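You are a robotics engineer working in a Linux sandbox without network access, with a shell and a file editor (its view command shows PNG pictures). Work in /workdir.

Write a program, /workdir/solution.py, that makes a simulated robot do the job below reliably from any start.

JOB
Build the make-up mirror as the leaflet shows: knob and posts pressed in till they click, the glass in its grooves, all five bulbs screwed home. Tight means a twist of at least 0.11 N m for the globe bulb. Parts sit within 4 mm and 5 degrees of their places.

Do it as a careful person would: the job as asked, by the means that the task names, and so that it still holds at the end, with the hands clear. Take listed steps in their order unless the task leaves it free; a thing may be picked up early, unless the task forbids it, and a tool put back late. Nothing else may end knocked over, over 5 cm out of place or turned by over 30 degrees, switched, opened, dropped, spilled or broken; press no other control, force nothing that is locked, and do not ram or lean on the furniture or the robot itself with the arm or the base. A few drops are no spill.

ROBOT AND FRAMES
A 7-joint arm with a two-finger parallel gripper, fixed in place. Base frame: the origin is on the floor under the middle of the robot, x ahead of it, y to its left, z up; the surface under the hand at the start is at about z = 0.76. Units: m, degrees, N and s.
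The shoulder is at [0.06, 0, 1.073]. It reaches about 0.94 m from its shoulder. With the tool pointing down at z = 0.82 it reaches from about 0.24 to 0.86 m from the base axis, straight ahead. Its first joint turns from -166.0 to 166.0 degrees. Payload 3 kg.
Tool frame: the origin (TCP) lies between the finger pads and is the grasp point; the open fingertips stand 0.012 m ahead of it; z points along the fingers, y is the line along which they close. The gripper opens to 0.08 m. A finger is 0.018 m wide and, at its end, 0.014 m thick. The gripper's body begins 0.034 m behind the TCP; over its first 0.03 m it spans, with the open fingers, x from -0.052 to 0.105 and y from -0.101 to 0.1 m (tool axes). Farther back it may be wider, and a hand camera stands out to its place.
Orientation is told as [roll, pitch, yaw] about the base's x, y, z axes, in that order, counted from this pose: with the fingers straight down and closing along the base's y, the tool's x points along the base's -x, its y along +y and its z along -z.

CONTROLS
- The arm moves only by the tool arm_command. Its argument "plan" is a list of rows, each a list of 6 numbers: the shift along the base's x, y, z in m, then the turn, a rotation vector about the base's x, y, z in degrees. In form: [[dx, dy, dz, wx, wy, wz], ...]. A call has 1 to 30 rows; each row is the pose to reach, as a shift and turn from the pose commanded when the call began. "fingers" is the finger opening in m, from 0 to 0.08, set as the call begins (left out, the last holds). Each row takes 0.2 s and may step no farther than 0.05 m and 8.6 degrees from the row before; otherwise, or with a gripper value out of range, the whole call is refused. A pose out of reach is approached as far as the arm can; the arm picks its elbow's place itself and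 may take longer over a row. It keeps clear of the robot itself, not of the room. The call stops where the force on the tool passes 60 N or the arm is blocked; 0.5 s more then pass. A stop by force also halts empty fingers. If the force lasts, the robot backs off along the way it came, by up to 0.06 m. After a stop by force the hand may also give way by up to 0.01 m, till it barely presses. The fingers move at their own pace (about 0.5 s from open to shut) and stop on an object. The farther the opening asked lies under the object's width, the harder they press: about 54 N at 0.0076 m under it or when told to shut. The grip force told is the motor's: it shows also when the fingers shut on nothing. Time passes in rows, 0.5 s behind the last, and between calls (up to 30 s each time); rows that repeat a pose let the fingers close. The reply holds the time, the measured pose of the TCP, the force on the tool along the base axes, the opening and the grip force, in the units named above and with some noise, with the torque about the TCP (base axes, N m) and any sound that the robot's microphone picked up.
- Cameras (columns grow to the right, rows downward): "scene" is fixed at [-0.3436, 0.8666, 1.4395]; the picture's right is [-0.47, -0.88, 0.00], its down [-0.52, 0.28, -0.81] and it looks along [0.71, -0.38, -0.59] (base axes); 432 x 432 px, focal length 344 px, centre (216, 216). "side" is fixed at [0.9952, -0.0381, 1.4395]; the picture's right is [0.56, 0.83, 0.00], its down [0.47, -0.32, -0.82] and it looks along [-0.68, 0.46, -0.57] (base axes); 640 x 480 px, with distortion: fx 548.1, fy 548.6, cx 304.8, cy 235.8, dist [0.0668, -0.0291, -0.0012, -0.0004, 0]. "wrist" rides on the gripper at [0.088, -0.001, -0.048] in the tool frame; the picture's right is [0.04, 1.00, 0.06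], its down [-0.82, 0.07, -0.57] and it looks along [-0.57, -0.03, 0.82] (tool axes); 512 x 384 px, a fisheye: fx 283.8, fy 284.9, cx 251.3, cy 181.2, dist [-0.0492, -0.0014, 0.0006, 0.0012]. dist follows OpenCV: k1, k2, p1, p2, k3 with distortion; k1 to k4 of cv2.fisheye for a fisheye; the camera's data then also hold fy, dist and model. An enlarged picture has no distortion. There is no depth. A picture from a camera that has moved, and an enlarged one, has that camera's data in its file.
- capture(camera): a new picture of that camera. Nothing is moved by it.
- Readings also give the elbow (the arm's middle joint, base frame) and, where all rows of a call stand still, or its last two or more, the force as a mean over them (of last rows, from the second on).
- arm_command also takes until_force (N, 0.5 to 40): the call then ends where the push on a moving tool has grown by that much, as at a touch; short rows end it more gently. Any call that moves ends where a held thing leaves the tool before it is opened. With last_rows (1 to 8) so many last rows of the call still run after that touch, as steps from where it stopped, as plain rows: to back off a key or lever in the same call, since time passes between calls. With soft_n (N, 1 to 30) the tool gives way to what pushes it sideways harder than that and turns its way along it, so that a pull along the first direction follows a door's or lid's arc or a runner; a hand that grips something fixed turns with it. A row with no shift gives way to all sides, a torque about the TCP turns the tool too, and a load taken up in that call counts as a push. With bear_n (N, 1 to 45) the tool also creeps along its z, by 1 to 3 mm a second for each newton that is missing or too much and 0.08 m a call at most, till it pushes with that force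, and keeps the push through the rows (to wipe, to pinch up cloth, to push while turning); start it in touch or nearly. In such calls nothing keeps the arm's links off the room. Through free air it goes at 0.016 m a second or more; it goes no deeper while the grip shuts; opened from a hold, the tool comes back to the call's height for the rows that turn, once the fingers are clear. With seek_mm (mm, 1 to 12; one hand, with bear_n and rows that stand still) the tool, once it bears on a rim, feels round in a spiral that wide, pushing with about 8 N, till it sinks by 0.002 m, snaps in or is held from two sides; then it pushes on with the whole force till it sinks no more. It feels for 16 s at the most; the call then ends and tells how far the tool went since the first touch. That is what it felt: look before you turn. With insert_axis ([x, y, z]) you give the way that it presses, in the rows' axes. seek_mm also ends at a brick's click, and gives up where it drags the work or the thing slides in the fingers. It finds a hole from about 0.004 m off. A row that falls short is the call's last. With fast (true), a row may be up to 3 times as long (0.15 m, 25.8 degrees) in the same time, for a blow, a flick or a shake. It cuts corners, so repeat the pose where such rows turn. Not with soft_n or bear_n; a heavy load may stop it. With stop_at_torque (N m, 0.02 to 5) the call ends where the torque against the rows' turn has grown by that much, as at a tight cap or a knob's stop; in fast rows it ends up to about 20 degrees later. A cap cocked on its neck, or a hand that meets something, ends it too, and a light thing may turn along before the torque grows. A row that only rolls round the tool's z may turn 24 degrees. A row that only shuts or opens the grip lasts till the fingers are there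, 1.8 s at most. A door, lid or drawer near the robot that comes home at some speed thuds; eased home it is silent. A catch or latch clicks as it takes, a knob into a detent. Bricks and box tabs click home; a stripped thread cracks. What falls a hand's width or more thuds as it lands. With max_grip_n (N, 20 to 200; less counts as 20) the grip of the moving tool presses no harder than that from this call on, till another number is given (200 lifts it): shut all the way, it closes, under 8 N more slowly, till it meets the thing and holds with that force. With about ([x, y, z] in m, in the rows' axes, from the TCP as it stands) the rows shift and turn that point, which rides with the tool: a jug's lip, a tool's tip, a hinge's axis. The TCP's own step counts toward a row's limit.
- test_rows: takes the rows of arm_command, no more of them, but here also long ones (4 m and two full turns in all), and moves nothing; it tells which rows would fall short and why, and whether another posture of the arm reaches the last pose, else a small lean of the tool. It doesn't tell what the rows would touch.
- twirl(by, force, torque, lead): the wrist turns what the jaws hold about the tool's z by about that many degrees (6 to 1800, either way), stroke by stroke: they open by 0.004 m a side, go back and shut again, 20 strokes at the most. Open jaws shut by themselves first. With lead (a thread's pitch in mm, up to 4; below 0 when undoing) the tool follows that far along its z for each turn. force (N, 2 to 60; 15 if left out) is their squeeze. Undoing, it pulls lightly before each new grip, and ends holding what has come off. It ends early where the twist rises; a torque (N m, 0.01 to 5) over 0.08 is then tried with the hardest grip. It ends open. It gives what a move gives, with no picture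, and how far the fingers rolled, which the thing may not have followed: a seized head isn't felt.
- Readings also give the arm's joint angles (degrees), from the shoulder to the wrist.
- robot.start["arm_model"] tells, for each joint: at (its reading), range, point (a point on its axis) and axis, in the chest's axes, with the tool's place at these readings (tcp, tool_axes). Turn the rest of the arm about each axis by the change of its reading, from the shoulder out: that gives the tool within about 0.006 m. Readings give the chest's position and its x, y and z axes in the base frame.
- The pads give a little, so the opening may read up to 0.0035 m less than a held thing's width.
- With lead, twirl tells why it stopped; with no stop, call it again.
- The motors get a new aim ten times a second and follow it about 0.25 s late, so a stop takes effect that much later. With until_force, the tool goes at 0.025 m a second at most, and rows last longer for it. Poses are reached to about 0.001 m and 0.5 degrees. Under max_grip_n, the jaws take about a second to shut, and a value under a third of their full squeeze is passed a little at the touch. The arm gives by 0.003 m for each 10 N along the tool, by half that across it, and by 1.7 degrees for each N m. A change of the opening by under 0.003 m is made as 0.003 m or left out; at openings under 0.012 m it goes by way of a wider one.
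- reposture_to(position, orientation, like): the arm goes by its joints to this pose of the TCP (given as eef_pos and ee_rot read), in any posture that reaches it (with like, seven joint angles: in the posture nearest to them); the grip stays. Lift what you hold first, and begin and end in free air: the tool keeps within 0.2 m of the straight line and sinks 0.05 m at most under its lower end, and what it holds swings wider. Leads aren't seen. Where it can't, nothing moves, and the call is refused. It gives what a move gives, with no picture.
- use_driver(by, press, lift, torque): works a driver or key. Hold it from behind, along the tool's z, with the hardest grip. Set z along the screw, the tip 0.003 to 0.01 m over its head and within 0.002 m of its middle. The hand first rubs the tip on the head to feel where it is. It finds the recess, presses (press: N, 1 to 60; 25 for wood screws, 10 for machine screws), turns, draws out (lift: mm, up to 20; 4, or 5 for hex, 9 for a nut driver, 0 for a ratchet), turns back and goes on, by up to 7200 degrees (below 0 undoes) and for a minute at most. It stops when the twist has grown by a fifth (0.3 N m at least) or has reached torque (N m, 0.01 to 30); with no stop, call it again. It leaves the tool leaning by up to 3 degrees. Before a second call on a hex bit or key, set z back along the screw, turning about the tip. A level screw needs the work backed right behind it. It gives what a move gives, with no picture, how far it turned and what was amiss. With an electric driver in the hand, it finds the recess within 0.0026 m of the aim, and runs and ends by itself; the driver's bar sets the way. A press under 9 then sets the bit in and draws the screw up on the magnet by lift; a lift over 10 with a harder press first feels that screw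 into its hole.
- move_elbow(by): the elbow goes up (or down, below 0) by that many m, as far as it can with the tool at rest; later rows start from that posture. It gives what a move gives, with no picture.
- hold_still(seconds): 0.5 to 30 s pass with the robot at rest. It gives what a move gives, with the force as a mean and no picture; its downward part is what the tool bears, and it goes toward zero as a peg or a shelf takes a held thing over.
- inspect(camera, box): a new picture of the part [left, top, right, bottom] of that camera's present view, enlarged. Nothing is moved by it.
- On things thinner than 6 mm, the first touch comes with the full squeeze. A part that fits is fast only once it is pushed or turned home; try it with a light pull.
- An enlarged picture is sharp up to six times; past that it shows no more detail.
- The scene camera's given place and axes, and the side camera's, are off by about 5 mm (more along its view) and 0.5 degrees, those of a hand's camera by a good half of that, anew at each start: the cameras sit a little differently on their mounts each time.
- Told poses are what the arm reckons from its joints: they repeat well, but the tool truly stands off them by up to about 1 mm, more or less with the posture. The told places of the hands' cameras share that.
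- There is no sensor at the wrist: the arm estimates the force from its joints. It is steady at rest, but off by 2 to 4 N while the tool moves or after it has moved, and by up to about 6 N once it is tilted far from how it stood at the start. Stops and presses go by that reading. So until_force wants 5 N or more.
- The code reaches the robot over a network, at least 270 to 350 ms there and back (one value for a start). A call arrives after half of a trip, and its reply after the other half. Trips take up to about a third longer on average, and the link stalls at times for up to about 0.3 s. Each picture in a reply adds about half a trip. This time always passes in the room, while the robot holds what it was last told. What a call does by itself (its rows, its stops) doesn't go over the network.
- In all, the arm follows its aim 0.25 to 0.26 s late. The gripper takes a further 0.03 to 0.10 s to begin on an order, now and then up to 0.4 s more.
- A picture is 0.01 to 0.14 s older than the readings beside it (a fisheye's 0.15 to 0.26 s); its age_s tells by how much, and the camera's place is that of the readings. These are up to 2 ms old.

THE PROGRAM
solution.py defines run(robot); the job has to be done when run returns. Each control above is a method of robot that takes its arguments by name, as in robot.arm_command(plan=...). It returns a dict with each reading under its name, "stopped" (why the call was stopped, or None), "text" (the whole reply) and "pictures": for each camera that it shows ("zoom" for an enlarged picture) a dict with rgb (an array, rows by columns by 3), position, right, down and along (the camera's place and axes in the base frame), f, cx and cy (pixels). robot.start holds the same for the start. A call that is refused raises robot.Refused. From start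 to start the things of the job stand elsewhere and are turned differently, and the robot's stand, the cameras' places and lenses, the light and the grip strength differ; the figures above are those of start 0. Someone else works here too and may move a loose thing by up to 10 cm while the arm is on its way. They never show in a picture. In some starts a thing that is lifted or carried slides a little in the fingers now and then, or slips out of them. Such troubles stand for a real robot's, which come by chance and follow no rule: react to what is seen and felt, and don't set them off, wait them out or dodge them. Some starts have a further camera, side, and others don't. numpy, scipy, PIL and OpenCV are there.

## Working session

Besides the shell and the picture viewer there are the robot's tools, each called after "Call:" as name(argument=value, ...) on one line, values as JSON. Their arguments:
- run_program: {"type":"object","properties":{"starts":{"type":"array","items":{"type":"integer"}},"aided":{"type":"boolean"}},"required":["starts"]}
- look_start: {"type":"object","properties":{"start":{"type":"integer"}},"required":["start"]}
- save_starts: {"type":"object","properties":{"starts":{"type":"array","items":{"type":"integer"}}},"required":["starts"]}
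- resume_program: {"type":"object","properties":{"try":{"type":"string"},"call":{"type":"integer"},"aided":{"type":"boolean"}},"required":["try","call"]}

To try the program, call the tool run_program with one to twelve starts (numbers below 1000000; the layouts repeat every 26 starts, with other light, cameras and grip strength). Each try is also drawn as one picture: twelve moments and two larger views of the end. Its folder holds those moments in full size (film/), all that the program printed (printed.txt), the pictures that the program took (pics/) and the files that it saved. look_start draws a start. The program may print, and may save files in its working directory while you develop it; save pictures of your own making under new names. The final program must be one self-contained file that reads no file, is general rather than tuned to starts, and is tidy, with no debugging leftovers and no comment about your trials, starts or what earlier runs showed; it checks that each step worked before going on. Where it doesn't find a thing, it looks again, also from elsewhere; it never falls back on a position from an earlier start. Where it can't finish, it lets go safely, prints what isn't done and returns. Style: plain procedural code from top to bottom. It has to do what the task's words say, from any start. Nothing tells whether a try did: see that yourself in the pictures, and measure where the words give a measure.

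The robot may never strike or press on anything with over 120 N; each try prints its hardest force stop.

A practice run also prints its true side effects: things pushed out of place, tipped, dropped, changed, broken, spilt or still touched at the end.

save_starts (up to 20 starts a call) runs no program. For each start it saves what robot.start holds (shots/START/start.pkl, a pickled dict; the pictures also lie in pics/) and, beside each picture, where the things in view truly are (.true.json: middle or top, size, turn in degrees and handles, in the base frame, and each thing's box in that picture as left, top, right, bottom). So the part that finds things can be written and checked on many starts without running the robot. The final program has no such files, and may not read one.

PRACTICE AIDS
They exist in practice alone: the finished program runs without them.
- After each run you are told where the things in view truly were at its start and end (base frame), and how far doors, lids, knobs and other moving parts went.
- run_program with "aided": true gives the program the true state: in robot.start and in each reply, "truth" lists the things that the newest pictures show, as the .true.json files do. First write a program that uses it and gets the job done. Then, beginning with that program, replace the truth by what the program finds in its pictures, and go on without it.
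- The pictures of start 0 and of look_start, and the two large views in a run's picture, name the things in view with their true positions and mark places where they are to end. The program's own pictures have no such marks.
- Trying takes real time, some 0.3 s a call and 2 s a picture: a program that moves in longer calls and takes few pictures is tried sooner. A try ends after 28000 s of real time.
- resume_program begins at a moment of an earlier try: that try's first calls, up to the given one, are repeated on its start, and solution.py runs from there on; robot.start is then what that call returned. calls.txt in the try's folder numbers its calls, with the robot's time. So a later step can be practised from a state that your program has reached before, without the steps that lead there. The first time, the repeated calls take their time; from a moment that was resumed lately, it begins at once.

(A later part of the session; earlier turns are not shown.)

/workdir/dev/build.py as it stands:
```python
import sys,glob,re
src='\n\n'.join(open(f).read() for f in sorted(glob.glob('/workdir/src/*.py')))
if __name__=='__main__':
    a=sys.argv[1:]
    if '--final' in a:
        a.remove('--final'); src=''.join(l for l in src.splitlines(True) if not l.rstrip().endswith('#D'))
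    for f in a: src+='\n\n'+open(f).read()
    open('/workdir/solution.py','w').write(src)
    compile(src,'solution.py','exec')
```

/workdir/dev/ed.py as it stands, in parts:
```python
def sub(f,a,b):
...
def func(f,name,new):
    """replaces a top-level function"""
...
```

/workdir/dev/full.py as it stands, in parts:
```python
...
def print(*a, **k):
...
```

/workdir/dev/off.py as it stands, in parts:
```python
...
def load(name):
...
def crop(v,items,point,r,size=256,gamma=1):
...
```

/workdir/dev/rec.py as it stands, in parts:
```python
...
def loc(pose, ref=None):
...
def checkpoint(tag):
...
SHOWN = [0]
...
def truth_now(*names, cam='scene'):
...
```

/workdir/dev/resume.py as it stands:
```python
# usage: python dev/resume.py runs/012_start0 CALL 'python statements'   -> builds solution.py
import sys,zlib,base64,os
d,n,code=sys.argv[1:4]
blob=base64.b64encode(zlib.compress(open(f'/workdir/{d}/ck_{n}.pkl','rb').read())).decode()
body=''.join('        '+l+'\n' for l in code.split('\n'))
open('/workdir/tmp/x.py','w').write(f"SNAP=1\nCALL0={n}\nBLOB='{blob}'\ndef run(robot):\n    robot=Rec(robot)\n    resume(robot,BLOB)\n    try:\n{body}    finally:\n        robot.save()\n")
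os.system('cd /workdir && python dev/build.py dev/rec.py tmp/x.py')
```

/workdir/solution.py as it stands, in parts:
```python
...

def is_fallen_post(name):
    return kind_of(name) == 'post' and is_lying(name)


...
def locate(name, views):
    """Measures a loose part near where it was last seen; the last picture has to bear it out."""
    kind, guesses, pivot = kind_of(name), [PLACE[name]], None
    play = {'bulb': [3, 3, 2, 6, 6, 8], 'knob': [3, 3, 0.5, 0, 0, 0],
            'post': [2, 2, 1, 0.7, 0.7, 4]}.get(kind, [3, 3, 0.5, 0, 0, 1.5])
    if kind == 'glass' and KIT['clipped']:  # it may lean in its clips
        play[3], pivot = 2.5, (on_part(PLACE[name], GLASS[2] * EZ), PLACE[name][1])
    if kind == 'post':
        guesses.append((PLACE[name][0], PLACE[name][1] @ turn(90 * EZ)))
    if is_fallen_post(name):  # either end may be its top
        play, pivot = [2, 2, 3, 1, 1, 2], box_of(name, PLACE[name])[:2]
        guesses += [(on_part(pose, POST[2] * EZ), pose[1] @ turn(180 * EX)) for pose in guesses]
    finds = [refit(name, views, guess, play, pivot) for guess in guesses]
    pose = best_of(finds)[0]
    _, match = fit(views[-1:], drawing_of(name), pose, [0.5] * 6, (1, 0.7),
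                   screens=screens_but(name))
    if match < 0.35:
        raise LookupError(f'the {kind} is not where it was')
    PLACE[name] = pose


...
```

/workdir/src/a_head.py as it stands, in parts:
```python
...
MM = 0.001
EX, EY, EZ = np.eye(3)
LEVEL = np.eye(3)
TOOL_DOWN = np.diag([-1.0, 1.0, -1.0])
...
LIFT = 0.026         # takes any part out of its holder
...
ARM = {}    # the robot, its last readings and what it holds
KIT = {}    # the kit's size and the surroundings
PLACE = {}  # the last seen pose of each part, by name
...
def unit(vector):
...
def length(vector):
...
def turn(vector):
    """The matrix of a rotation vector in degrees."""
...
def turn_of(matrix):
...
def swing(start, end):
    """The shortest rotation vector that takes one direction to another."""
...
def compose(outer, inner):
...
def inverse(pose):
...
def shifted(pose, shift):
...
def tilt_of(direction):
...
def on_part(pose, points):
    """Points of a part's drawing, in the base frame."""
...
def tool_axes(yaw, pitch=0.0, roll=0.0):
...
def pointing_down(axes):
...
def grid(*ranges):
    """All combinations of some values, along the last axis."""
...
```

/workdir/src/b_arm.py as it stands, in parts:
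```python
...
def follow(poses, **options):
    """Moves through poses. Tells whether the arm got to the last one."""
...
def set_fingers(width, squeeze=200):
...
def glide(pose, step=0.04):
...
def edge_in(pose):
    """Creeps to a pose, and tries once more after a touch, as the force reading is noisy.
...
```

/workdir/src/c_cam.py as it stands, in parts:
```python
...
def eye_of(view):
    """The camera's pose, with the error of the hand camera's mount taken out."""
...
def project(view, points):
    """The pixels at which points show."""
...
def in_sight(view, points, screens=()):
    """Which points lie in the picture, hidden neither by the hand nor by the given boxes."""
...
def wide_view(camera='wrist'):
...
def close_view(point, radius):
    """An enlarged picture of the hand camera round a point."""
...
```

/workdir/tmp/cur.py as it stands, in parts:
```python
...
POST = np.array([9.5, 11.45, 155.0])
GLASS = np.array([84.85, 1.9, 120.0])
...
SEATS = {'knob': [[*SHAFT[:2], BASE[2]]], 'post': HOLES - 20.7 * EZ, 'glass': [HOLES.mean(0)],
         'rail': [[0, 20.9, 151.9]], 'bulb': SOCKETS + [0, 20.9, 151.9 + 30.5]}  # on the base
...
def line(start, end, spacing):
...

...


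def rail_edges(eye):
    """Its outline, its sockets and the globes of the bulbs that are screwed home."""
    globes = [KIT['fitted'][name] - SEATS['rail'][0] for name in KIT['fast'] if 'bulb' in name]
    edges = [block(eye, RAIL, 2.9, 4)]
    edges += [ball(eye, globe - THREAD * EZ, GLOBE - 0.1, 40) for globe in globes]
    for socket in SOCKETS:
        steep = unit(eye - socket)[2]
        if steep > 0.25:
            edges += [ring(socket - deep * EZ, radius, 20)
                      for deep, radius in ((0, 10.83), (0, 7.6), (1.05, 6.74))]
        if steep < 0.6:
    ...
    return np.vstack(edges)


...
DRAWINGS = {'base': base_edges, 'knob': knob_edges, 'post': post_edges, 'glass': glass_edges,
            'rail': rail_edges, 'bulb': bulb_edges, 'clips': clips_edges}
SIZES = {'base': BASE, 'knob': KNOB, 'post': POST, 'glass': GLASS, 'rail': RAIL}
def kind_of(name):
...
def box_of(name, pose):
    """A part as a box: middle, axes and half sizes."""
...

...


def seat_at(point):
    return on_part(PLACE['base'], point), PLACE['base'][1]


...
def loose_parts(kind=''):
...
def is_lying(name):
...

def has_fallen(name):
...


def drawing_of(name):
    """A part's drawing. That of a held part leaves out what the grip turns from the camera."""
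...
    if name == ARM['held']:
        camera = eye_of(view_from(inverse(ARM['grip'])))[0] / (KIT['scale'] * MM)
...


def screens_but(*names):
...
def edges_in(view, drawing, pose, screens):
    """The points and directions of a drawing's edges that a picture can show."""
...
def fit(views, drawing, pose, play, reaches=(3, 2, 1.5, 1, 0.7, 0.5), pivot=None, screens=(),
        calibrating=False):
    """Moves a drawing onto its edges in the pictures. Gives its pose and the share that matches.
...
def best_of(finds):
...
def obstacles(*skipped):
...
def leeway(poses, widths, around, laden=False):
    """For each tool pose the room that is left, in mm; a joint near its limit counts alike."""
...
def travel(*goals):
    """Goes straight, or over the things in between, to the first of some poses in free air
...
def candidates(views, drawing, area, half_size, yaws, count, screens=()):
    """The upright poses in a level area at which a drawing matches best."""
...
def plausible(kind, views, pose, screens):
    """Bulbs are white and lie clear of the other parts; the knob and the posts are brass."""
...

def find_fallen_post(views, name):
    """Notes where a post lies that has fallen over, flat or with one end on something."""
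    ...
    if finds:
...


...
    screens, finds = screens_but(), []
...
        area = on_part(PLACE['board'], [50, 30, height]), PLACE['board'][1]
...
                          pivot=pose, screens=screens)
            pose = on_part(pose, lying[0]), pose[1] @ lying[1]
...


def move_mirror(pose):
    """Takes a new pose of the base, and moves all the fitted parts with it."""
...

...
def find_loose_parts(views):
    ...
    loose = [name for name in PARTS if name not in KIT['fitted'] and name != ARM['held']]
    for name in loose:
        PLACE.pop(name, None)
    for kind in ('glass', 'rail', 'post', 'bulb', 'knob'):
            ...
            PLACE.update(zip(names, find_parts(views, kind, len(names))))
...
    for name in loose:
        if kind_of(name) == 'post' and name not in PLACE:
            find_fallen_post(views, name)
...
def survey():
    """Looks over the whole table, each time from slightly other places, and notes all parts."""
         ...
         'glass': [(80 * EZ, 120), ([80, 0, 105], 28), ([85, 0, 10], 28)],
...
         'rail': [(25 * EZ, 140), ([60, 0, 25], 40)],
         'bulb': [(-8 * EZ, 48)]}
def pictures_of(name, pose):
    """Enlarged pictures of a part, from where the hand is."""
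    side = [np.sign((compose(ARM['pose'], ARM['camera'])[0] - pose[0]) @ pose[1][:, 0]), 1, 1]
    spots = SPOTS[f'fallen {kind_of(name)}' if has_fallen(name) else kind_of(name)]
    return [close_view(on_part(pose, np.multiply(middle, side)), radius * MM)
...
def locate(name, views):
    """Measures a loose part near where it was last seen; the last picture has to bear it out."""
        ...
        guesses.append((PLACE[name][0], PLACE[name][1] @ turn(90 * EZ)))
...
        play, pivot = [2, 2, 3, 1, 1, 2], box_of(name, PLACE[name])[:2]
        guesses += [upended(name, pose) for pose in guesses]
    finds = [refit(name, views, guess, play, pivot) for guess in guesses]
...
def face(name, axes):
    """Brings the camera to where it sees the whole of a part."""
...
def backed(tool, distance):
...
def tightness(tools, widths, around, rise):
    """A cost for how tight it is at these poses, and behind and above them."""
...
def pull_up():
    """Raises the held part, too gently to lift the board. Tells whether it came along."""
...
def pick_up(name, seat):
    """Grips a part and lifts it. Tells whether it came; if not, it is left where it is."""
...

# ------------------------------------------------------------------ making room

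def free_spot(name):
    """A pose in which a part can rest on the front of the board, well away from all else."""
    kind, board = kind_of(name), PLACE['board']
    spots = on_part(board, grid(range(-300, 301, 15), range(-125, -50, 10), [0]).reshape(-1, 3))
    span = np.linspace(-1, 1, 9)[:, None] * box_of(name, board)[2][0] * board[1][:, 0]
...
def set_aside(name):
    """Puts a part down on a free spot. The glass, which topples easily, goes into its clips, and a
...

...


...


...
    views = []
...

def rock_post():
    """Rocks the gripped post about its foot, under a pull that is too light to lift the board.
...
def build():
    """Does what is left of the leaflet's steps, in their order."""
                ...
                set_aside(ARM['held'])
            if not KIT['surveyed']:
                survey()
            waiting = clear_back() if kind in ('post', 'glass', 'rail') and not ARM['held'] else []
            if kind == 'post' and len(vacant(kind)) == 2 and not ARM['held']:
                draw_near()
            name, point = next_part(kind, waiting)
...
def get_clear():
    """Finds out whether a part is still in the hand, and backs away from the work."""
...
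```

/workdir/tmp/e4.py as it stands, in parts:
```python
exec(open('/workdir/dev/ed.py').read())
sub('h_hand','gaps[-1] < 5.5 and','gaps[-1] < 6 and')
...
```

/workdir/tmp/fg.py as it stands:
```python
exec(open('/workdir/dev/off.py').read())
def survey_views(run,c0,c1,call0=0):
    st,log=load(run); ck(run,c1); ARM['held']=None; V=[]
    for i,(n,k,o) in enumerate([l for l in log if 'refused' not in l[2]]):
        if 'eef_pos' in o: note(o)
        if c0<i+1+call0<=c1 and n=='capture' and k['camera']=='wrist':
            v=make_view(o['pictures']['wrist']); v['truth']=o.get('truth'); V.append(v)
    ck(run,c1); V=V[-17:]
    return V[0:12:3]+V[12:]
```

```bash
cd /workdir && cat dev/ed.py
cat > tmp/e1.py <<'E'
exec(open('/workdir/dev/ed.py').read())
import re,glob
for f in glob.glob('/workdir/src/*.py'):
    t=open(f).read(); open(f,'w').write(t.replace('is_fallen_post','has_fallen'))
sub('d_parts','''    return kind_of(name) == 'post' and is_lying(name)''','''    return tilt_of(PLACE[name][1][:, 2]) > {'post': 30, 'glass': 12}.get(kind_of(name), 180)''')
sub('d_parts','''    if has_fallen(name):
        return post_side_edges
''','''    if name in PLACE and has_fallen(name):
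        return glass_face_edges if name == 'glass' else post_side_edges
''')
sub('d_parts','''def rail_edges(eye):''','''def glass_face_edges(eye, sides=range(4)):
    corners = np.array([[-1, 1, 0], [1, 1, 0], [1, 1, 1], [-1, 1, 1]]) * [1, np.sign(eye[1]), 1]
    return np.vstack([line(corners[k - 1] * GLASS, corners[k] * GLASS, 4) for k in sides])


def rail_edges(eye):''')
sub('g_find','''def move_mirror(pose):''','''def find_fallen_glass(views):
    """Notes where the glass lies or leans. All its sides have to show, as two often do by chance."""
    screens, finds = screens_but(), []
    for rise, height in [(0, 15), (0, 24), *((rise, rise + 2) for rise in range(0, 59, 5))]:
        axes = turn(np.degrees(np.arccos(2 * rise / GLASS[2])) * EX)
        lying = -GLASS[2] / 2 * axes[:, 2], axes
        drawing = functools.partial(moved_edges, glass_face_edges, lying)
        area = on_part(PLACE['board'], [50, 30, height]), PLACE['board'][1]
        for pose in candidates(views, drawing, area, (0.6, 0.33), range(0, 360, 2), 24, screens):
            pose, _ = fit(views, drawing, pose, [5, 4, 8, 6, 6, 3], (8, 6, 5, 4, 3, 2, 1.5),
                          pivot=pose, screens=screens)
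            pose = on_part(pose, lying[0]), pose[1] @ lying[1]
            matches = sorted(fit(views, functools.partial(glass_face_edges, sides=[side]), pose,
                                 [0] * 6, [1.5], screens=screens)[1] for side in range(4))
            finds.append((pose, np.mean(matches[:2])))
    pose, match = best_of(finds)
    print('   fallen glass', [loc(box_of('glass', p)[:2], PLACE['board']) + '%.2f' % m for p, m in sorted(finds, key=lambda f: -f[1])[:7]])  #D
    if match > 0.4:
        PLACE['glass'] = pose


def move_mirror(pose):''')
sub('g_find','''    for name in loose:
        if kind_of(name) == 'post' and name not in PLACE:''','''    if 'glass' not in PLACE:
        find_fallen_glass(views)
    for name in loose:
        if kind_of(name) == 'post' and name not in PLACE:''')
sub('h_hand','''         'rail': [(25''','''         'fallen glass': [(60 * EZ, 125)],
         'rail': [(25''')
sub('h_hand',"""SPOTS['fallen post' if has_fallen(name) else kind_of(name)]""","""SPOTS[f'fallen {kind_of(name)}' if has_fallen(name) else kind_of(name)]""")
sub('h_hand','''    if has_fallen(name):  # either end may be its top
''','''    if has_fallen(name):  # either end may be its top
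''')
sub('i_room','''def rock_post():''','''def raising(glass, hold, skew, share):
    """The tool's pose part way through standing the glass up on its lower edge. The hand cannot
    lie as flat as the glass, so it holds the upper edge askew until the glass has come round."""
    rise = share * swing(glass[1][:, 2], EZ)
    raised = glass[0] + share * 8 * MM * EZ, turn(rise) @ glass[1]
    askew = turn(-max(skew - length(rise), 0) * np.sign(glass[1][2, 1]) * EX)
    return backed((on_part(raised, hold[0]), raised[1] @ askew @ hold[1]), 6 * MM)


def plan_raising():
    """The roomiest way to stand the glass up with little skew: its pose, the hold and the skew."""
    ways, costs, around = [], [], obstacles('glass')
    for glass in (PLACE['glass'], upended('glass', PLACE['glass'])):
        choices = grid([0, 180], range(-30, 31, 15), range(0, 71, 4), [0, -30, 30, -60, 60])
        for yaw, pitch, skew, shift in choices.reshape(-1, 4):
            if skew < tilt_of(glass[1][:, 2]) < 100:
                ways.append((glass, ([shift, 0, GLASS[2] - 10], tool_axes(yaw, pitch)), skew))
                costs.append((skew / 20) ** 2 + abs(pitch) / 15 + abs(shift) / 20)
    costs += tightness([raising(*way, 0) for way in ways], 0.034, around, 0)
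    for index in np.argsort(costs)[:np.isfinite(costs).sum()]:
        poses = [raising(*ways[index], share) for share in np.linspace(0.1, 1, 10)]
        if leeway(poses + [shifted(poses[-1], LIFT * EZ)], 0.02, around).min() > 3:
            print('   raising', loc(ways[index][0], PLACE['board']), ways[index][1][0], turn_of(ways[index][1][1] @ TOOL_DOWN), 'skew', ways[index][2], 'cost %.1f' % costs[index])  #D
            return ways[index]
    raise RuntimeError('there is no room to stand the glass up')


def raise_glass():
    """Pinches the upper edge of the fallen glass, stands it up and lifts it."""
    views = []
    for yaw in (50, 0):
        face('glass', turn(yaw * EZ) @ pointing_down(raising(*plan_raising(), 0)[1]))
        views += pictures_of('glass', PLACE['glass'])
    locate('glass', views)
    glass, hold, skew = plan_raising()
    poses = [raising(glass, hold, skew, share) for share in np.linspace(0, 1, 41)]
    set_fingers(0.034)
    travel(backed(poses[0], 0.04))
    checkpoint('over glass')  #D
    if not edge_in(poses[0]):
        raise RuntimeError('the fingers met something beside the glass')
    set_fingers(0, 20)
    for first in range(1, 41, 4):
        print('   pinch %.1f' % (ARM['width'] * 1000), ARM['force'], ARM['stopped']); film_shot()  #D
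        follow(poses[first:first + 4])
    set_fingers(0)
    if not GLASS[1] < ARM['width'] / MM < 3 * GLASS[1]:
        raise LookupError('the glass did not come up')
    PLACE['glass'] = compose(poses[-1], inverse(raising((0 * EZ, LEVEL), hold, 0, 0)))
    ARM.update(held='glass', grip=compose(inverse(poses[-1]), PLACE['glass']), gripped=ARM['width'])
    pull_up()


def rock_post():''')
sub('d_parts','''def seat_at(point):''','''def upended(name, pose):
    """The same place of a post or of the glass, with its foot and its top changed round."""
    return on_part(pose, SIZES[kind_of(name)][2] * EZ), pose[1] @ turn(180 * EX)


def seat_at(point):''')
sub('h_hand','''[(on_part(pose, POST[2] * EZ), pose[1] @ turn(180 * EX)) for pose in guesses]''','''[upended(name, pose) for pose in guesses]''')
E
python tmp/e1.py; cat >> dev/rec.py <<'E'
def film_shot():
    if not globals().get('FILM'): return
    r=ARM['robot']; ims=[]
    for cam in ('scene','wrist'):
        if cam=='wrist': ims.append(cv2.resize(close_view(ARM['pose'][0],.035)['rgb'][::-1,::-1],(320,320))); continue
        if 'SCENE' not in globals(): globals()['SCENE']=wide_view(cam)
        u=np.clip(project(SCENE,ARM['pose'][0]),51,380); o=r.inspect(camera=cam,box=[int(x) for x in np.r_[u-50,u+50]])
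        ims.append(cv2.resize(o['pictures']['zoom']['rgb'],(320,320)))
    SHOWN[0]+=1; cv2.imwrite('f%03d_film.jpg'%SHOWN[0],np.vstack(ims)[...,::-1])
E
cat > tmp/fg2.py <<'E'
exec(open('/workdir/tmp/fg.py').read())
run,c0,c1=[('047_start799517',239,288),('050_start796838',348,399)][int(sys.argv[1])]
views=survey_views(run,c0,c1); t=time.time()
find_fallen_glass(views); print(time.time()-t)
S=pickle.load(open(f'/workdir/runs/{run}/ck_{c1}.pkl','rb')); S['PLACE']['glass']=PLACE['glass']; pickle.dump(S,open(f'/workdir/runs/{run}/ck_{c1}.pkl','wb'))
plan_raising(); print(time.time()-t)
E
(python tmp/fg2.py 0 > tmp/o0 2>&1 &  python tmp/fg2.py 1 > tmp/o1 2>&1; wait); cat tmp/o0 tmp/o1; grep -h "gripped [23]\.[0-9] of" runs/05*/dev.txt | cut -c1-30 | head
```

```text
def sub(f,a,b):
    p='/workdir/src/'+f+'.py'; s=open(p).read(); assert s.count(a)==1,(f,a[:60],s.count(a)); open(p,'w').write(s.replace(a,b))
def func(f,name,new):
    """replaces a top-level function"""
    import re
    p='/workdir/src/'+f+'.py'; s=open(p).read(); a=s.index('def %s('%name); m=re.search(r'\n\n\n',s[a:]); b=a+m.start()+1 if m else len(s)
    open(p,'w').write(s[:a]+new.strip('\n')+'\n'+s[b:] if new else s[:a]+s[b+2:])
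   fallen glass ['(-217.6 -34.2 23.6 | -84.8 29.7 160.8)0.74', '(-217.6 -34.2 23.6 | -84.8 29.7 160.8)0.74', '(-217.6 -34.2 23.6 | -84.8 29.7 160.8)0.74', '(-4.8 -112.7 47.9 | -36.5 1.7 179.5)0.57', '(-3.2 -41.9 50.5 | 38.0 -0.0 -0.0)0.42', '(257.2 103.7 34.3 | 50.5 -0.0 -0.1)0.41', '(15.0 -41.9 50.5 | 38.1 -0.1 -0.0)0.39']
188.6852355003357
   raising (-197.7 22.4 23.8 | 85.1 -29.8 160.6) [np.float64(0.0), 0, np.float64(110.0)] [0. 0. 0.] skew 64.0 cost 11.6
189.592942237854
   fallen glass ['(227.8 -25.5 14.4 | -77.2 1.0 179.1)0.66', '(227.8 -25.5 14.4 | -77.1 1.0 179.1)0.66', '(227.8 -25.5 14.4 | -77.2 1.0 179.1)0.66', '(14.7 270.8 36.2 | 59.9 1.5 2.2)0.58', '(227.3 -19.6 14.4 | 95.0 -1.4 -1.0)0.40', '(213.2 98.9 42.6 | 50.3 -7.2 -3.1)0.31', '(227.1 -31.6 12.5 | -89.3 2.0 179.5)0.30']
190.91254425048828
   raising (227.0 -84.0 1.1 | -77.2 1.0 179.1) [np.float64(0.0), 0, np.float64(110.0)] [  0.   0. 180.] skew 48.0 cost 7.6
192.12037420272827
   gripped 3.8 of 3.9 off [ 0.
   gripped 3.9 of 3.9 off [ 0.
   gripped 3.9 of 3.9 off [-0.
   gripped 3.8 of 3.9 off [ 0.
   gripped 3.8 of 3.9 off [-0.
   gripped 3.8 of 3.7 off [-0.
   gripped 3.7 of 3.7 off [ 0.
   gripped 3.7 of 3.7 off [ 0.
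```

```bash
cd /workdir && python dev/resume.py runs/047_start799517 288 "globals()['FILM']=1
KIT['troubles']=0
get_clear()
raise_glass()
print(truth_now('glass'))
set_aside('glass')
print(truth_now('glass'))"
```

```text
(no output)
```

Call:
resume_program(try="047_start799517", call=288, aided=true)

```text
start 799517: the program ran to its end; ended at 757 s after 74 calls; force stops 0; side effects: none; picture: runs/053_start799517/film.png
truly, at the start (base frame, m): mirror base middle [0.309, 0.643, 0.791], turned -43.0 degrees; mirror glass middle [0.038, 0.774, 0.832], turned -76.0 degrees; bulb rail middle [0.399, 0.36, 0.789], turned -43.0 degrees; dimmer knob middle [0.08, 0.592, 0.78], turned 121.0 degrees; grooved post middle [0.202, 0.788, 0.85], turned 137.0 degrees; grooved post middle [0.461, 0.546, 0.85], turned 137.0 degrees; globe bulb middle [0.496, 0.365, 0.799], turned -45.0 degrees; globe bulb middle [0.464, 0.431, 0.802], turned -43.0 degrees; globe bulb middle [0.589, 0.322, 0.779], turned -44.0 degrees; globe bulb middle [0.662, 0.503, 0.779], turned -15.0 degrees; globe bulb middle [0.509, 0.618, 0.781], turned 156.0 degrees; face wash tube cap middle [0.663, 0.357, 0.795], turned 135.0 degrees; face wash tube middle [0.717, 0.41, 0.78], turned 135.0 degrees; teal work board middle [0.275, 0.607, 0.78], turned -43.0 degrees
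truly, at the end (base frame, m): mirror base middle [0.309, 0.644, 0.791], turned -43.0 degrees; mirror glass middle [0.044, 0.773, 0.832], turned -43.0 degrees; bulb rail middle [0.4, 0.36, 0.789], turned -43.0 degrees; dimmer knob middle [0.288, 0.622, 0.809], turned 62.0 degrees; grooved post middle [0.257, 0.722, 0.857], turned 137.0 degrees; grooved post middle [0.39, 0.597, 0.857], turned 137.0 degrees; globe bulb middle [0.497, 0.366, 0.799], turned -45.0 degrees; globe bulb middle [0.464, 0.431, 0.802], turned -43.0 degrees; globe bulb middle [0.589, 0.322, 0.779], turned -44.0 degrees; globe bulb middle [0.662, 0.503, 0.779], turned -15.0 degrees; globe bulb middle [0.13, 0.619, 0.785], turned -126.0 degrees; teal work board middle [0.276, 0.608, 0.78], turned -43.0 degrees; checked cloth middle [-0.017, 1.084, 0.769], its own corners [[-0.006, 0.932, 0.769], [0.134, 1.084, 0.769], [-0.026, 1.226, 0.771], [-0.165, 1.07, 0.768]], 98% lying open; nail polish cap middle [0.252, 1.119, 0.808], turned -9.0 degrees; nail polish bottle middle [0.252, 1.119, 0.787], turned -9.0 degrees; nail polish cap middle [0.309, 1.096, 0.808], turned -23.0 degrees
truly, parts that move: upper vanity chest drawer slides from 0 (shut) to 150 (open) mm: 0 at the start, 0 to 0 on the way, 0 at the end; lower vanity chest drawer slides from 0 (shut) to 150 (open) mm: 0 at the start, 0 to 0 on the way, 0 at the end; swing mirror turns from -15 (shut) to 18 (open) degrees: 0 at the start, 0 to 0 on the way, 0 at the end
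resumed; pose off [0.1 0.  0.1]
   raising (-197.7 22.4 23.8 | 85.1 -29.8 160.6) [np.float64(0.0), 0, np.float64(110.0)] [0. 0. 0.] skew 64.0 cost 11.6
   raising (-197.7 22.4 23.8 | 85.1 -29.8 160.6) [np.float64(0.0), 0, np.float64(110.0)] [0. 0. 0.] skew 64.0 cost 11.6
   locate glass (-237.2 -138.9 24.7 | -84.8 29.7 160.4) change (-0.1 1.2 -0.0 | 0.0 0.0 -0.4) 0.93 
   raising (-197.7 22.4 24.9 | 85.1 -29.8 161.0) [np.float64(0.0), 0, np.float64(110.0)] [0. 0. 0.] skew 64.0 cost 11.5
== over glass: call 301, t 682, real 23
   pinch 23.3 [-0.6 -1.7  4.9] None
   pinch 15.0 [-0.1  0.8  3.8] None
   pinch 9.7 [-0.4  0.6  0.6] None
   pinch 7.3 [-1.4 -0.8  1.7] None
   pinch 5.3 [-1.3 -1.3  2.4] None
   pinch 3.7 [-0.3 -0.5  0.2] None
   pinch 3.7 [-0.5 -0.1 -2.2] None
   pinch 3.7 [-1.8 -0.5 -1.9] None
   pinch 3.7 [-1.9 -1.4 -1.1] None
   pinch 3.7 [-1.4 -1.5 -1.5] None
glass[145 762 882] y-62 t179
   setting aside glass (-197.5 -25.6 32.8 | 0.0 -0.0 161.0) to (-274.1 -86.0 0.0 | -0.0 -0.0 -0.0)
   clips (-0.5 -0.6 0.0 | -0.0 -0.0 0.6) 0.56
   in hand glass (-0.2 0.5 -0.1 | -0.0 -0.0 -0.0) 0.71 truth-est [ 0.7  0.3 -7.8] tilt 180/0
   on the rim at 30.9
   lowered glass (0.8 -1.8 8.1 | -0.7 1.1 -0.5) [-0.6 -0.5  1. ] 
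   locate glass (-275.2 -79.6 8.2 | 3.1 -1.1 179.9) change (-0.1 -5.2 0.1 | -2.3 0.0 -0.2) 0.88 
== glass aside: call 361, t 754, real 131
glass[ 44 773 832] y-43 t180
```

```bash
cd /workdir
python - <<'E'
import cv2,glob,numpy as np
f=sorted(glob.glob('/workdir/runs/053_start799517/f*_film.jpg'))
cv2.imwrite('/workdir/tmp/a.png',np.hstack([cv2.imread(f[k]) for k in (0,1,3,9)]))
E
```

```text
(no output)
```

View /workdir/tmp/a.png

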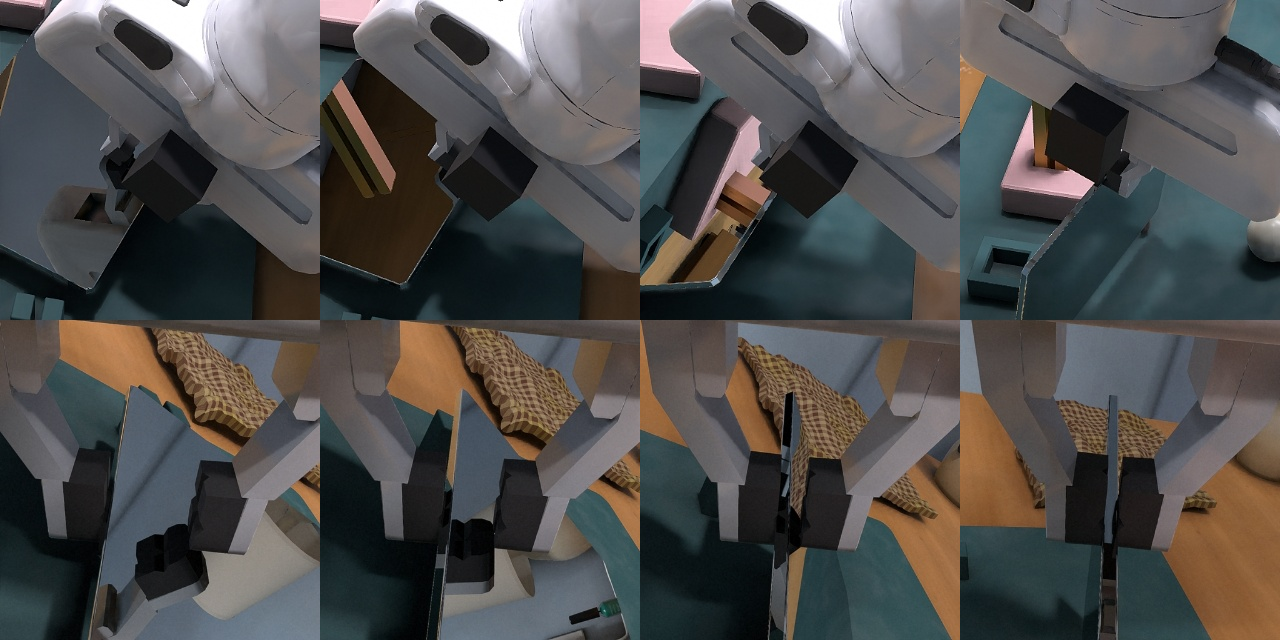

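```bash
cd /workdir && cat > tmp/fg3.py <<'E'
exec(open('/workdir/tmp/fg.py').read())
ims=[]
for (run,c0,c1),q in zip([('047_start799517',239,288),('050_start796838',348,399)],[(-4.8,-112.7,47.9,-36.5,1.7,179.5),(14.7,270.8,36.2,59.9,1.5,2.2)]):
    views=survey_views(run,c0,c1); PLACE.pop('glass',None); screens=screens_but()
    ax=PLACE['board'][1]@turn([q[3],q[4],0])@turn(q[5]*EZ); c=on_part(PLACE['board'],q[:3]); p=(on_part((c,ax),-60*EZ),ax)
    for side in range(4):
        d=functools.partial(glass_face_edges,sides=[side])
        print('%.2f'%fit(views,d,p,[0]*6,[1.5],screens=screens)[1],[len(edges_in(v,d,p,screens)[0]) for v in views])
    vs=sorted([v for v in views if in_sight(v,c)],key=lambda v:length(eye_of(v)[0]-c))[:4]
    ims.append(np.hstack([crop(v,[(glass_face_edges,p)],c,.15,250,.6) for v in (vs*2)[:4]]))
cv2.imwrite('/workdir/tmp/a.png',np.vstack(ims))
E
python tmp/fg3.py
```

```text
0.53 [30, 30, 30, 30, 30, 30, 30, 30, 30]
0.76 [15, 42, 42, 42, 42, 42, 42, 42, 42]
0.61 [0, 30, 30, 30, 30, 30, 30, 30, 30]
0.61 [9, 42, 42, 42, 42, 42, 42, 42, 42]
0.57 [22, 30, 30, 30, 27, 9, 7, 16, 15]
0.57 [42, 31, 42, 29, 35, 0, 0, 0, 0]
0.55 [30, 30, 30, 30, 30, 25, 7, 4, 14]
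0.59 [36, 33, 42, 32, 42, 42, 42, 42, 30]
```

View /workdir/tmp/a.png

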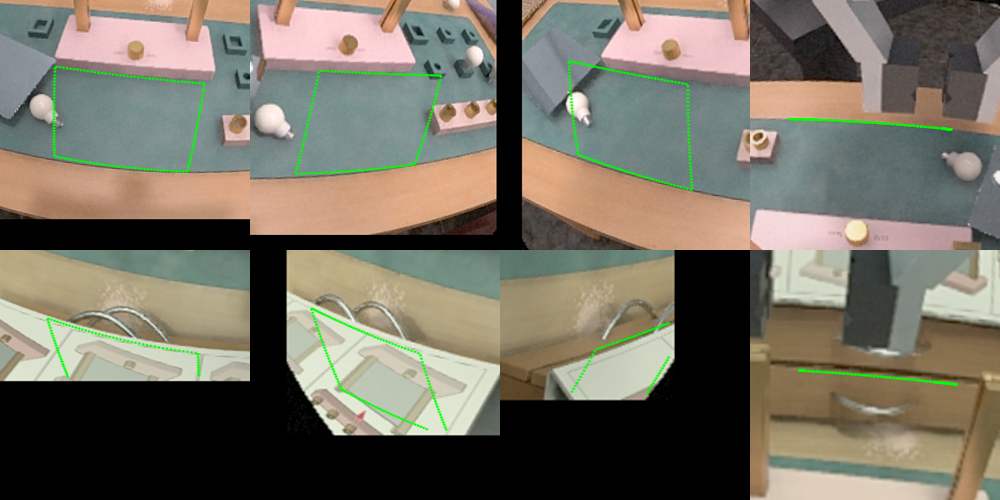

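```bash
cd /workdir && cat > tmp/e2.py <<'E'
exec(open('/workdir/dev/ed.py').read())
func('g_find','find_fallen_post','''
def fallen_finds(views, kind, axes, height):
    """Where a post or the glass may lie that is tipped to these axes, with its middle at about
    this height: poses and their matches."""
    lying, screens = (-SIZES[kind][2] / 2 * axes[:, 2], axes), screens_but()
    drawing = functools.partial(moved_edges, DRAWINGS[f'fallen {kind}'], lying)
    area = on_part(PLACE['board'], [50, 30, height]), PLACE['board'][1]
    yaws, count, roll = (range(0, 360, 2), 24, 6) if kind == 'glass' else (range(180), 12, 0)
    finds = [fit(views, drawing, pose, [5, 4, 8, roll, 6, 3], (8, 6, 5, 4, 3, 2, 1.5), pose, screens)
             for pose in candidates(views, drawing, area, (0.6, 0.33), yaws, count, screens)]
    return [((on_part(pose, lying[0]), pose[1] @ axes), match) for pose, match in finds]


def find_fallen_post(views, name):
    """Notes where a post lies that has fallen over, flat or with one end on something."""
    screens, finds = screens_but(), []
    for roll, height in grid([0, 90], [8, 20]).reshape(-1, 2):
        for pose, match in fallen_finds(views, 'post', turn(90 * EY) @ turn(roll * EZ), height):
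            known = any(length(box_of(other, PLACE[other])[0] - box_of(name, pose)[0]) < 0.02
                        for other in loose_parts('post'))
            if match > 0.4 and not known and plausible('post', views, pose, screens):
                finds.append((pose, match))
    print('   fallen', [loc(pose) + '%.2f' % match for pose, match in finds])  #D
    if finds:
        PLACE[name] = best_of(finds)[0]
''')
func('g_find','find_fallen_glass','''
def find_fallen_glass(views):
    """Notes where the glass lies or leans. All four sides have to show, as two may by chance."""
    screens, finds = screens_but(), []
    for rise, height in [(0, 15), (0, 24), *((rise, rise + 2) for rise in range(0, 59, 5))]:
        axes = turn(np.degrees(np.arccos(2 * rise / GLASS[2])) * EX)
        for pose, _ in fallen_finds(views, 'glass', axes, height):
            facing = [view for view in views
                      if abs(unit(eye_of(view)[0] - pose[0]) @ pose[1][:, 1]) > 0.25]
            matches = sorted(fit(facing, functools.partial(glass_face_edges, sides=[side]), pose,
                                 [0] * 6, [1.5], screens=screens)[1] for side in range(4))
            finds.append((pose, np.mean(matches[:2])))
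    pose, match = best_of(finds)
    print('   fallen glass', [loc(box_of('glass', p)[:2], PLACE['board']) + '%.2f' % m for p, m in sorted(finds, key=lambda f: -f[1]) if p is pose or length(box_of('glass', p)[0] - box_of('glass', pose)[0]) > .003][:3])  #D
    if match > 0.4:
        PLACE['glass'] = pose
''')
sub('d_parts',"""'bulb': bulb_edges, 'clips': clips_edges}""","""'bulb': bulb_edges, 'clips': clips_edges,
            'fallen post': post_side_edges, 'fallen glass': glass_face_edges}""")
sub('d_parts',"""        return glass_face_edges if name == 'glass' else post_side_edges
""","""        return DRAWINGS[f'fallen {kind_of(name)}']
""")
func('i_room','raising','''
def raising(glass, shift, axes, skew, share):
    """The tool's pose part way through standing the glass up on its lower edge. The hand cannot
    lie as flat as the glass, so it pinches the upper edge askew until the glass has come round."""
    rise = share * swing(glass[1][:, 2], EZ)
    raised = glass[0] + share * 8 * MM * EZ, turn(rise) @ glass[1]
    left = max(skew - length(rise), 0) * np.sign(glass[1][2, 1])
    edge = on_part(raised, [shift, 0, GLASS[2]]), raised[1] @ turn(-left * EX)
    depth = 22 * np.cos(np.radians(skew))  # of the edge behind the fingertips
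    return compose(edge, (np.r_[0, depth / 2 * np.tan(np.radians(left)), 12 - depth] * MM, axes))
''')
func('i_room','plan_raising','''
def plan_raising():
    """The roomiest way to stand the glass up with little skew, as the values for raising()."""
    ways, costs, around = [], [], obstacles('glass')
    choices = grid([0, -30, 30, -60, 60], [0, 180], range(-45, 46, 15), range(0, 71, 4))
    for glass in (PLACE['glass'], upended('glass', PLACE['glass'])):
        for shift, yaw, pitch, skew in choices.reshape(-1, 4):
            if skew < tilt_of(glass[1][:, 2]) < 100:
                ways.append((glass, shift, tool_axes(yaw, pitch), skew))
                costs.append((skew / 20) ** 2 + abs(pitch) / 15 + abs(shift) / 20)
    costs = tightness([raising(*way, 0) for way in ways], PINCH_OPENING, around, 0) + costs
    for index in np.argsort(costs)[:np.isfinite(costs).sum()]:
        poses = [raising(*ways[index], share) for share in np.linspace(0.1, 1, 10)]
        if leeway(poses + [shifted(poses[-1], LIFT * EZ)], 0.02, around).min() > 3:
            print('   raising', loc(ways[index][0], PLACE['board']), ways[index][1], turn_of(ways[index][2] @ TOOL_DOWN), 'skew', ways[index][3], 'cost %.1f' % costs[index])  #D
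            return ways[index]
    raise RuntimeError('there is no room to stand the glass up')
''')
func('i_room','raise_glass','''
def stand_glass_up():
    """Pinches the upper edge of the fallen glass, raises it and puts it into its clips."""
    axes, views = pointing_down(raising(*plan_raising(), 0)[1]), []
    for yaw in (50, 0):
        face('glass', turn(yaw * EZ) @ axes)
        views += pictures_of('glass', PLACE['glass'])
    locate('glass', views)
    glass, *hold = plan_raising()
    poses = [raising(glass, *hold, share) for share in np.linspace(0, 1, 41)]
    set_fingers(PINCH_OPENING)
    travel(backed(poses[0], 0.04))
    checkpoint('over glass')  #D
    if not edge_in(poses[0]):
        raise RuntimeError('the fingers met something beside the glass')
    set_fingers(0, 20)
    for first in range(1, len(poses), 4):
        print('   pinch %.1f' % (ARM['width'] * 1000), ARM['force'], ARM['stopped']) if first < 14 else 0; film_shot()  #D
        follow(poses[first:first + 4])
    set_fingers(0)
    if not GLASS[1] < ARM['width'] / MM < 3 * GLASS[1]:
        raise LookupError('the glass did not come up')
    grip = inverse(raising((0 * EZ, LEVEL), *hold, 0))
    ARM.update(held='glass', grip=grip, gripped=ARM['width'])
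    PLACE['glass'] = compose(ARM['pose'], grip)
    pull_up()
    set_aside('glass')
''')
sub('i_room','''# ------------------------------------------------------------------ making room

''','''# ------------------------------------------------------------------ making room

PINCH_OPENING = 0.036  # takes the edge of the glass askew


''')
sub('k_run','''            if not KIT['surveyed']:
                survey()
            waiting''','''            if not KIT['surveyed']:
                survey()
            if loose_parts('glass') and has_fallen('glass') and not ARM['held']:
                stand_glass_up()
            waiting''')
E
python tmp/e2.py; (python tmp/fg2.py 0 > tmp/o0 2>&1 &  python tmp/fg2.py 1 > tmp/o1 2>&1; wait); cat tmp/o0 tmp/o1; grep -l "   fallen \['" runs/*/printed.txt runs/*/dev.txt
cat >> dev/rec.py <<'E'
def drop_tests(count, seed):
    """dev: drops the held glass between the clips again and again, and recovers it"""
    rng=np.random.default_rng(seed)
    for k in range(count):
        B=PLACE['board']; KIT['troubles']=0
        if not ARM['held']: pick_up('glass',seat_at(SEATS['glass'][0]))
        for _ in range(99):
            g=on_part(B,[rng.uniform(-295,-245),rng.uniform(-60,-15),rng.uniform(26,70)]),B[1]@turn(rng.uniform(0,360)*EZ)@turn(rng.choice([-4,4])*EX)
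            tool=compose(g,inverse(ARM['grip']))
            if leeway([tool,shifted(tool,.05*EZ)],.08,obstacles(),True).min()>3: break
        travel(shifted(tool,.03*EZ)); glide(tool)
        follow([ARM['aim']]+[shifted(ARM['aim'],.03*EZ)]*8,fingers=.08); ARM['held']=None
        print('DROP',k,loc(g,B),truth_now('glass')); checkpoint('dropped')
        for attempt in range(3):
            try:
                survey(); checkpoint('surveyed')
                if has_fallen('glass'): stand_glass_up()
                break
            except (LookupError,RuntimeError) as e:
                print('Trouble',e); KIT['troubles']+=1; get_clear()
                if 'no room to stand' in str(e): return
        else: return
        print('AFTER',truth_now('glass'))
E
```

```text
   fallen glass ['(-217.7 -34.2 23.7 | -84.7 29.9 160.7)0.74', '(-221.1 -35.2 -3.0 | -88.1 30.2 162.0)0.44', '(-220.6 -35.0 8.3 | 71.1 -22.5 -14.8)0.38']
184.6193244457245
   raising (-197.7 22.4 23.9 | 85.1 -30.0 160.4) 0.0 [0. 0. 0.] skew 64.0 cost 11.5
185.80484747886658
   fallen glass ['(227.8 -25.5 14.5 | -77.2 1.0 179.2)0.66', '(227.1 -19.6 14.0 | 94.9 -1.6 -1.5)0.41', '(224.9 -24.1 1.7 | 90.6 0.3 1.8)0.40']
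185.1235637664795
   raising (227.0 -84.0 1.2 | -77.2 1.0 179.2) 0.0 [0. 0. 0.] skew 52.0 cost 8.5
186.57233333587646
runs/039_start24/printed.txt
runs/040_start24/printed.txt
```

```bash
cd /workdir && python dev/resume.py runs/050_start796838 399 "KIT['troubles']=1; KIT['surveyed']=True
until(4)
print(truth_now('glass'))"
```

```text
(no output)
```

Call:
resume_program(try="050_start796838", call=399, aided=true)

```text
start 796838: the program ran to its end; ended at 1065 s after 97 calls; force stops 0; side effects: none; picture: runs/054_start796838/film.png
truly, at the start (base frame, m): mirror base middle [0.237, 0.574, 0.778], turned -49.0 degrees; mirror glass middle [-0.013, 0.729, 0.819], turned -49.0 degrees; bulb rail middle [0.298, 0.28, 0.776], turned -49.0 degrees; dimmer knob middle [-0.004, 0.591, 0.766], turned -31.0 degrees; grooved post middle [0.145, 0.732, 0.837], turned 131.0 degrees; grooved post middle [0.379, 0.46, 0.837], turned 131.0 degrees; globe bulb middle [0.425, 0.237, 0.776], turned -96.0 degrees; globe bulb middle [0.14, 0.481, 0.771], turned -98.0 degrees; globe bulb middle [0.32, 0.403, 0.788], turned -49.0 degrees; globe bulb middle [0.615, 0.37, 0.766], turned 168.0 degrees; globe bulb middle [0.404, 0.562, 0.766], turned 174.0 degrees; make-up mirror leaflet middle [0.432, 0.728, 1.044], turned -46.0 degrees; teal work board middle [0.2, 0.542, 0.766], turned -49.0 degrees; face wash tube cap middle [0.551, 0.246, 0.785], turned 129.0 degrees; upper vanity chest drawer middle [0.435, 0.731, 0.857], slid to 0.0 (shut 0.0, open 0.15); remover pad middle [0.245, 0.627, 0.758], its own corners [[0.26, 0.648, 0.758], [0.224, 0.642, 0.758], [0.229, 0.606, 0.758], [0.266, 0.612, 0.758]], 100% lying open
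truly, at the end (base frame, m): mirror base middle [0.236, 0.576, 0.778], turned -50.0 degrees; mirror glass middle [0.252, 0.59, 0.848], turned -50.0 degrees; bulb rail middle [0.275, 0.254, 0.776], turned -28.0 degrees; dimmer knob middle [0.212, 0.556, 0.796], turned -1.0 degrees; grooved post middle [0.312, 0.519, 0.845], turned 131.0 degrees; grooved post middle [0.193, 0.66, 0.845], turned 130.0 degrees; globe bulb middle [0.425, 0.237, 0.776], turned -99.0 degrees; globe bulb middle [0.14, 0.481, 0.771], turned -98.0 degrees; globe bulb middle [0.532, 0.426, 0.766], turned -118.0 degrees; globe bulb middle [0.615, 0.37, 0.766], turned 168.0 degrees; globe bulb middle [0.035, 0.588, 0.771], turned -157.0 degrees; teal work board middle [0.2, 0.542, 0.766], turned -49.0 degrees; make-up mirror leaflet middle [0.432, 0.728, 1.044], turned -46.0 degrees; upper vanity chest drawer middle [0.435, 0.731, 0.857], slid to 0.0 (shut 0.0, open 0.15); lower vanity chest drawer middle [0.435, 0.731, 0.786], slid to 0.0 (shut 0.0, open 0.15); vanity chest middle [0.456, 0.751, 0.936], turned 44.0 degrees
truly, parts that move: upper vanity chest drawer slides from 0 (shut) to 150 (open) mm: 0 at the start, 0 to 0 on the way, 0 at the end; swing mirror turns from -15 (shut) to 18 (open) degrees: 0 at the start, 0 to 0 on the way, 0 at the end; lower vanity chest drawer slides from 0 (shut) to 150 (open) mm: 0 at the start, 0 to 0 on the way, 0 at the end
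resumed; pose off [ 0.2 -0.1  0.2]
   raising (227.0 -84.0 1.2 | -77.2 1.0 179.2) 0.0 [0. 0. 0.] skew 52.0 cost 8.5
   locate glass (229.5 -129.1 1.8 | -76.5 0.2 179.8) change (0.5 0.6 0.1 | -0.8 -0.1 0.1) 0.93 
   raising (226.6 -84.0 1.8 | -76.5 1.1 179.1) 0.0 [0. 0. 0.] skew 48.0 cost 7.4
== over glass: call 412, t 907, real 24
   pinch 18.9 [-0.9 -2.9  3.6] None
   pinch 15.0 [-1.  -0.6 -0.9] None
   pinch 11.9 [-2.2 -1.6  0.7] None
   pinch 9.5 [-2.2  0.8  0.7] None
   setting aside glass (229.6 -129.2 10.0 | -0.1 -0.1 179.5) to (-271.8 -88.7 0.0 | -0.0 -0.0 0.6)
   clips (-0.7 -1.2 0.1 | 0.0 0.0 0.3) 0.46
   in hand glass (0.2 -0.2 -0.1 | 0.1 -0.3 0.1) 0.80 truth-est [-1.1 -0.6 -2.2] tilt 0/0
   on the rim at 25.5
   lowered glass (-1.1 -0.4 2.2 | -0.1 -0.7 0.0) [-0.8 -0.4 -2.1] 
   locate glass (-271.1 -90.4 2.3 | -0.4 0.7 -179.1) change (-0.2 1.0 0.1 | 0.4 -0.0 -0.0) 0.55 
== glass aside: call 452, t 985, real 156
   grasp glass 1.8 (-260.7 -89.6 111.2 | -0.4 0.7 -179.1)
   locate glass (-271.1 -88.7 2.3 | -0.2 0.7 -179.5) change (-0.0 -1.7 -0.1 | -0.2 0.0 -0.4) 0.58 
   grasp glass 1.8 (-260.7 -88.2 111.1 | -0.2 0.7 -179.5)
   locate glass (-270.8 -89.6 0.9 | 0.1 0.7 -179.2) change (-0.3 0.9 -1.3 | -0.3 -0.0 0.3) 0.73 
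   gripped 3.8 of 3.9 off [-0.24 -0.22  0.49] [ 0.3 -1.5 -1. ]
== glass held: call 465, t 1019, real 196
   seat: post 1 (-0.6 -0.6 -0.0 | 0.0 -0.1 0.5) 0.86
   seat: post 2 (-0.7 -0.2 -0.1 | 0.0 0.1 0.3) 0.79
   in hand glass (-0.8 0.3 -0.1 | 0.1 0.4 0.2) 0.87 truth-est [-0.6 -0.3 -0.4] tilt 1/1
   lowered glass (1.0 -0.4 0.7 | -0.2 -0.5 0.1) [ 0.4 -0.8 -2.9] 
   offset glass (0.0 0.1 0.5 | 0.2 -0.0 0.1) 0.89 truth-est [-1.   0.3 -0.7] tilt 0/0
== glass fast: call 495, t 1063, real 274
glass[252 590 848] y-50 t0
```

```bash
cd /workdir
python dev/resume.py runs/047_start49666 185 "drop_tests(5,1)"
```

```text
(no output)
```

Call:
resume_program(try="047_start49666", call=185, aided=true)

```text
start 49666: the program ran to its end; ended at 551 s after 53 calls; force stops 0; side effects: none; picture: runs/055_start49666/film.png
truly, at the start (base frame, m): mirror base middle [0.421, 0.503, 0.79], turned -49.0 degrees; mirror glass middle [0.173, 0.643, 0.831], turned -7.0 degrees; bulb rail middle [0.484, 0.211, 0.788], turned -49.0 degrees; dimmer knob middle [0.334, 0.344, 0.779], turned 165.0 degrees; grooved post middle [0.328, 0.658, 0.849], turned 131.0 degrees; grooved post middle [0.563, 0.391, 0.849], turned 132.0 degrees; globe bulb middle [0.607, 0.218, 0.801], turned -49.0 degrees; globe bulb middle [0.661, 0.15, 0.778], turned 33.0 degrees; globe bulb middle [0.366, 0.376, 0.784], turned -118.0 degrees; globe bulb middle [0.712, 0.319, 0.784], turned 113.0 degrees; globe bulb middle [0.667, 0.414, 0.78], turned 31.0 degrees; teal work board middle [0.384, 0.471, 0.779], turned -49.0 degrees
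truly, at the end (base frame, m): mirror base middle [0.417, 0.502, 0.79], turned -48.0 degrees; mirror glass middle [0.243, 0.731, 0.78], turned -66.0 degrees; bulb rail middle [0.484, 0.211, 0.788], turned -49.0 degrees; dimmer knob middle [0.394, 0.481, 0.808], turned -150.0 degrees; grooved post middle [0.373, 0.584, 0.857], turned 132.0 degrees; grooved post middle [0.494, 0.447, 0.857], turned 132.0 degrees; globe bulb middle [0.607, 0.218, 0.801], turned -49.0 degrees; globe bulb middle [0.661, 0.15, 0.778], turned 33.0 degrees; globe bulb middle [0.366, 0.376, 0.784], turned -118.0 degrees; globe bulb middle [0.712, 0.319, 0.784], turned 113.0 degrees; globe bulb middle [0.667, 0.414, 0.78], turned 31.0 degrees; face wash tube cap middle [0.746, 0.186, 0.796], turned 130.0 degrees; face wash tube middle [0.808, 0.238, 0.78], turned 130.0 degrees
truly, parts that move: upper vanity chest drawer slides from 0 (shut) to 150 (open) mm: 0 at the start, 0 to 0 on the way, 0 at the end; lower vanity chest drawer slides from 0 (shut) to 150 (open) mm: 0 at the start, 0 to 0 on the way, 0 at the end; swing mirror turns from -15 (shut) to 18 (open) degrees: 0 at the start, 0 to 0 on the way, 0 at the end
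resumed; pose off [ 0.1 -0.1 -0.1]
DROP 0 (-269.4 -17.2 32.3 | -3.8 1.3 -18.5) glass[243 731 780] y-66 t89
== dropped: call 190, t 445, real 16
   mirror (-0.0 0.4 0.0 | -0.0 -0.0 0.0) 0.60
g0.29 r0.59 /0.49 b0.81 b0.75 b0.72 b0.69 b0.69 /0.36    fallen glass ['(-283.6 64.8 8.6 | -84.2 27.1 157.9)0.71', '(-516.9 180.2 3.6 | -89.0 3.1 178.7)0.52', '(468.2 152.4 -1.3 | 0.2 -83.4 -88.9)0.34']
== surveyed: call 236, t 518, real 342
Trouble there is no room to stand the glass up
```

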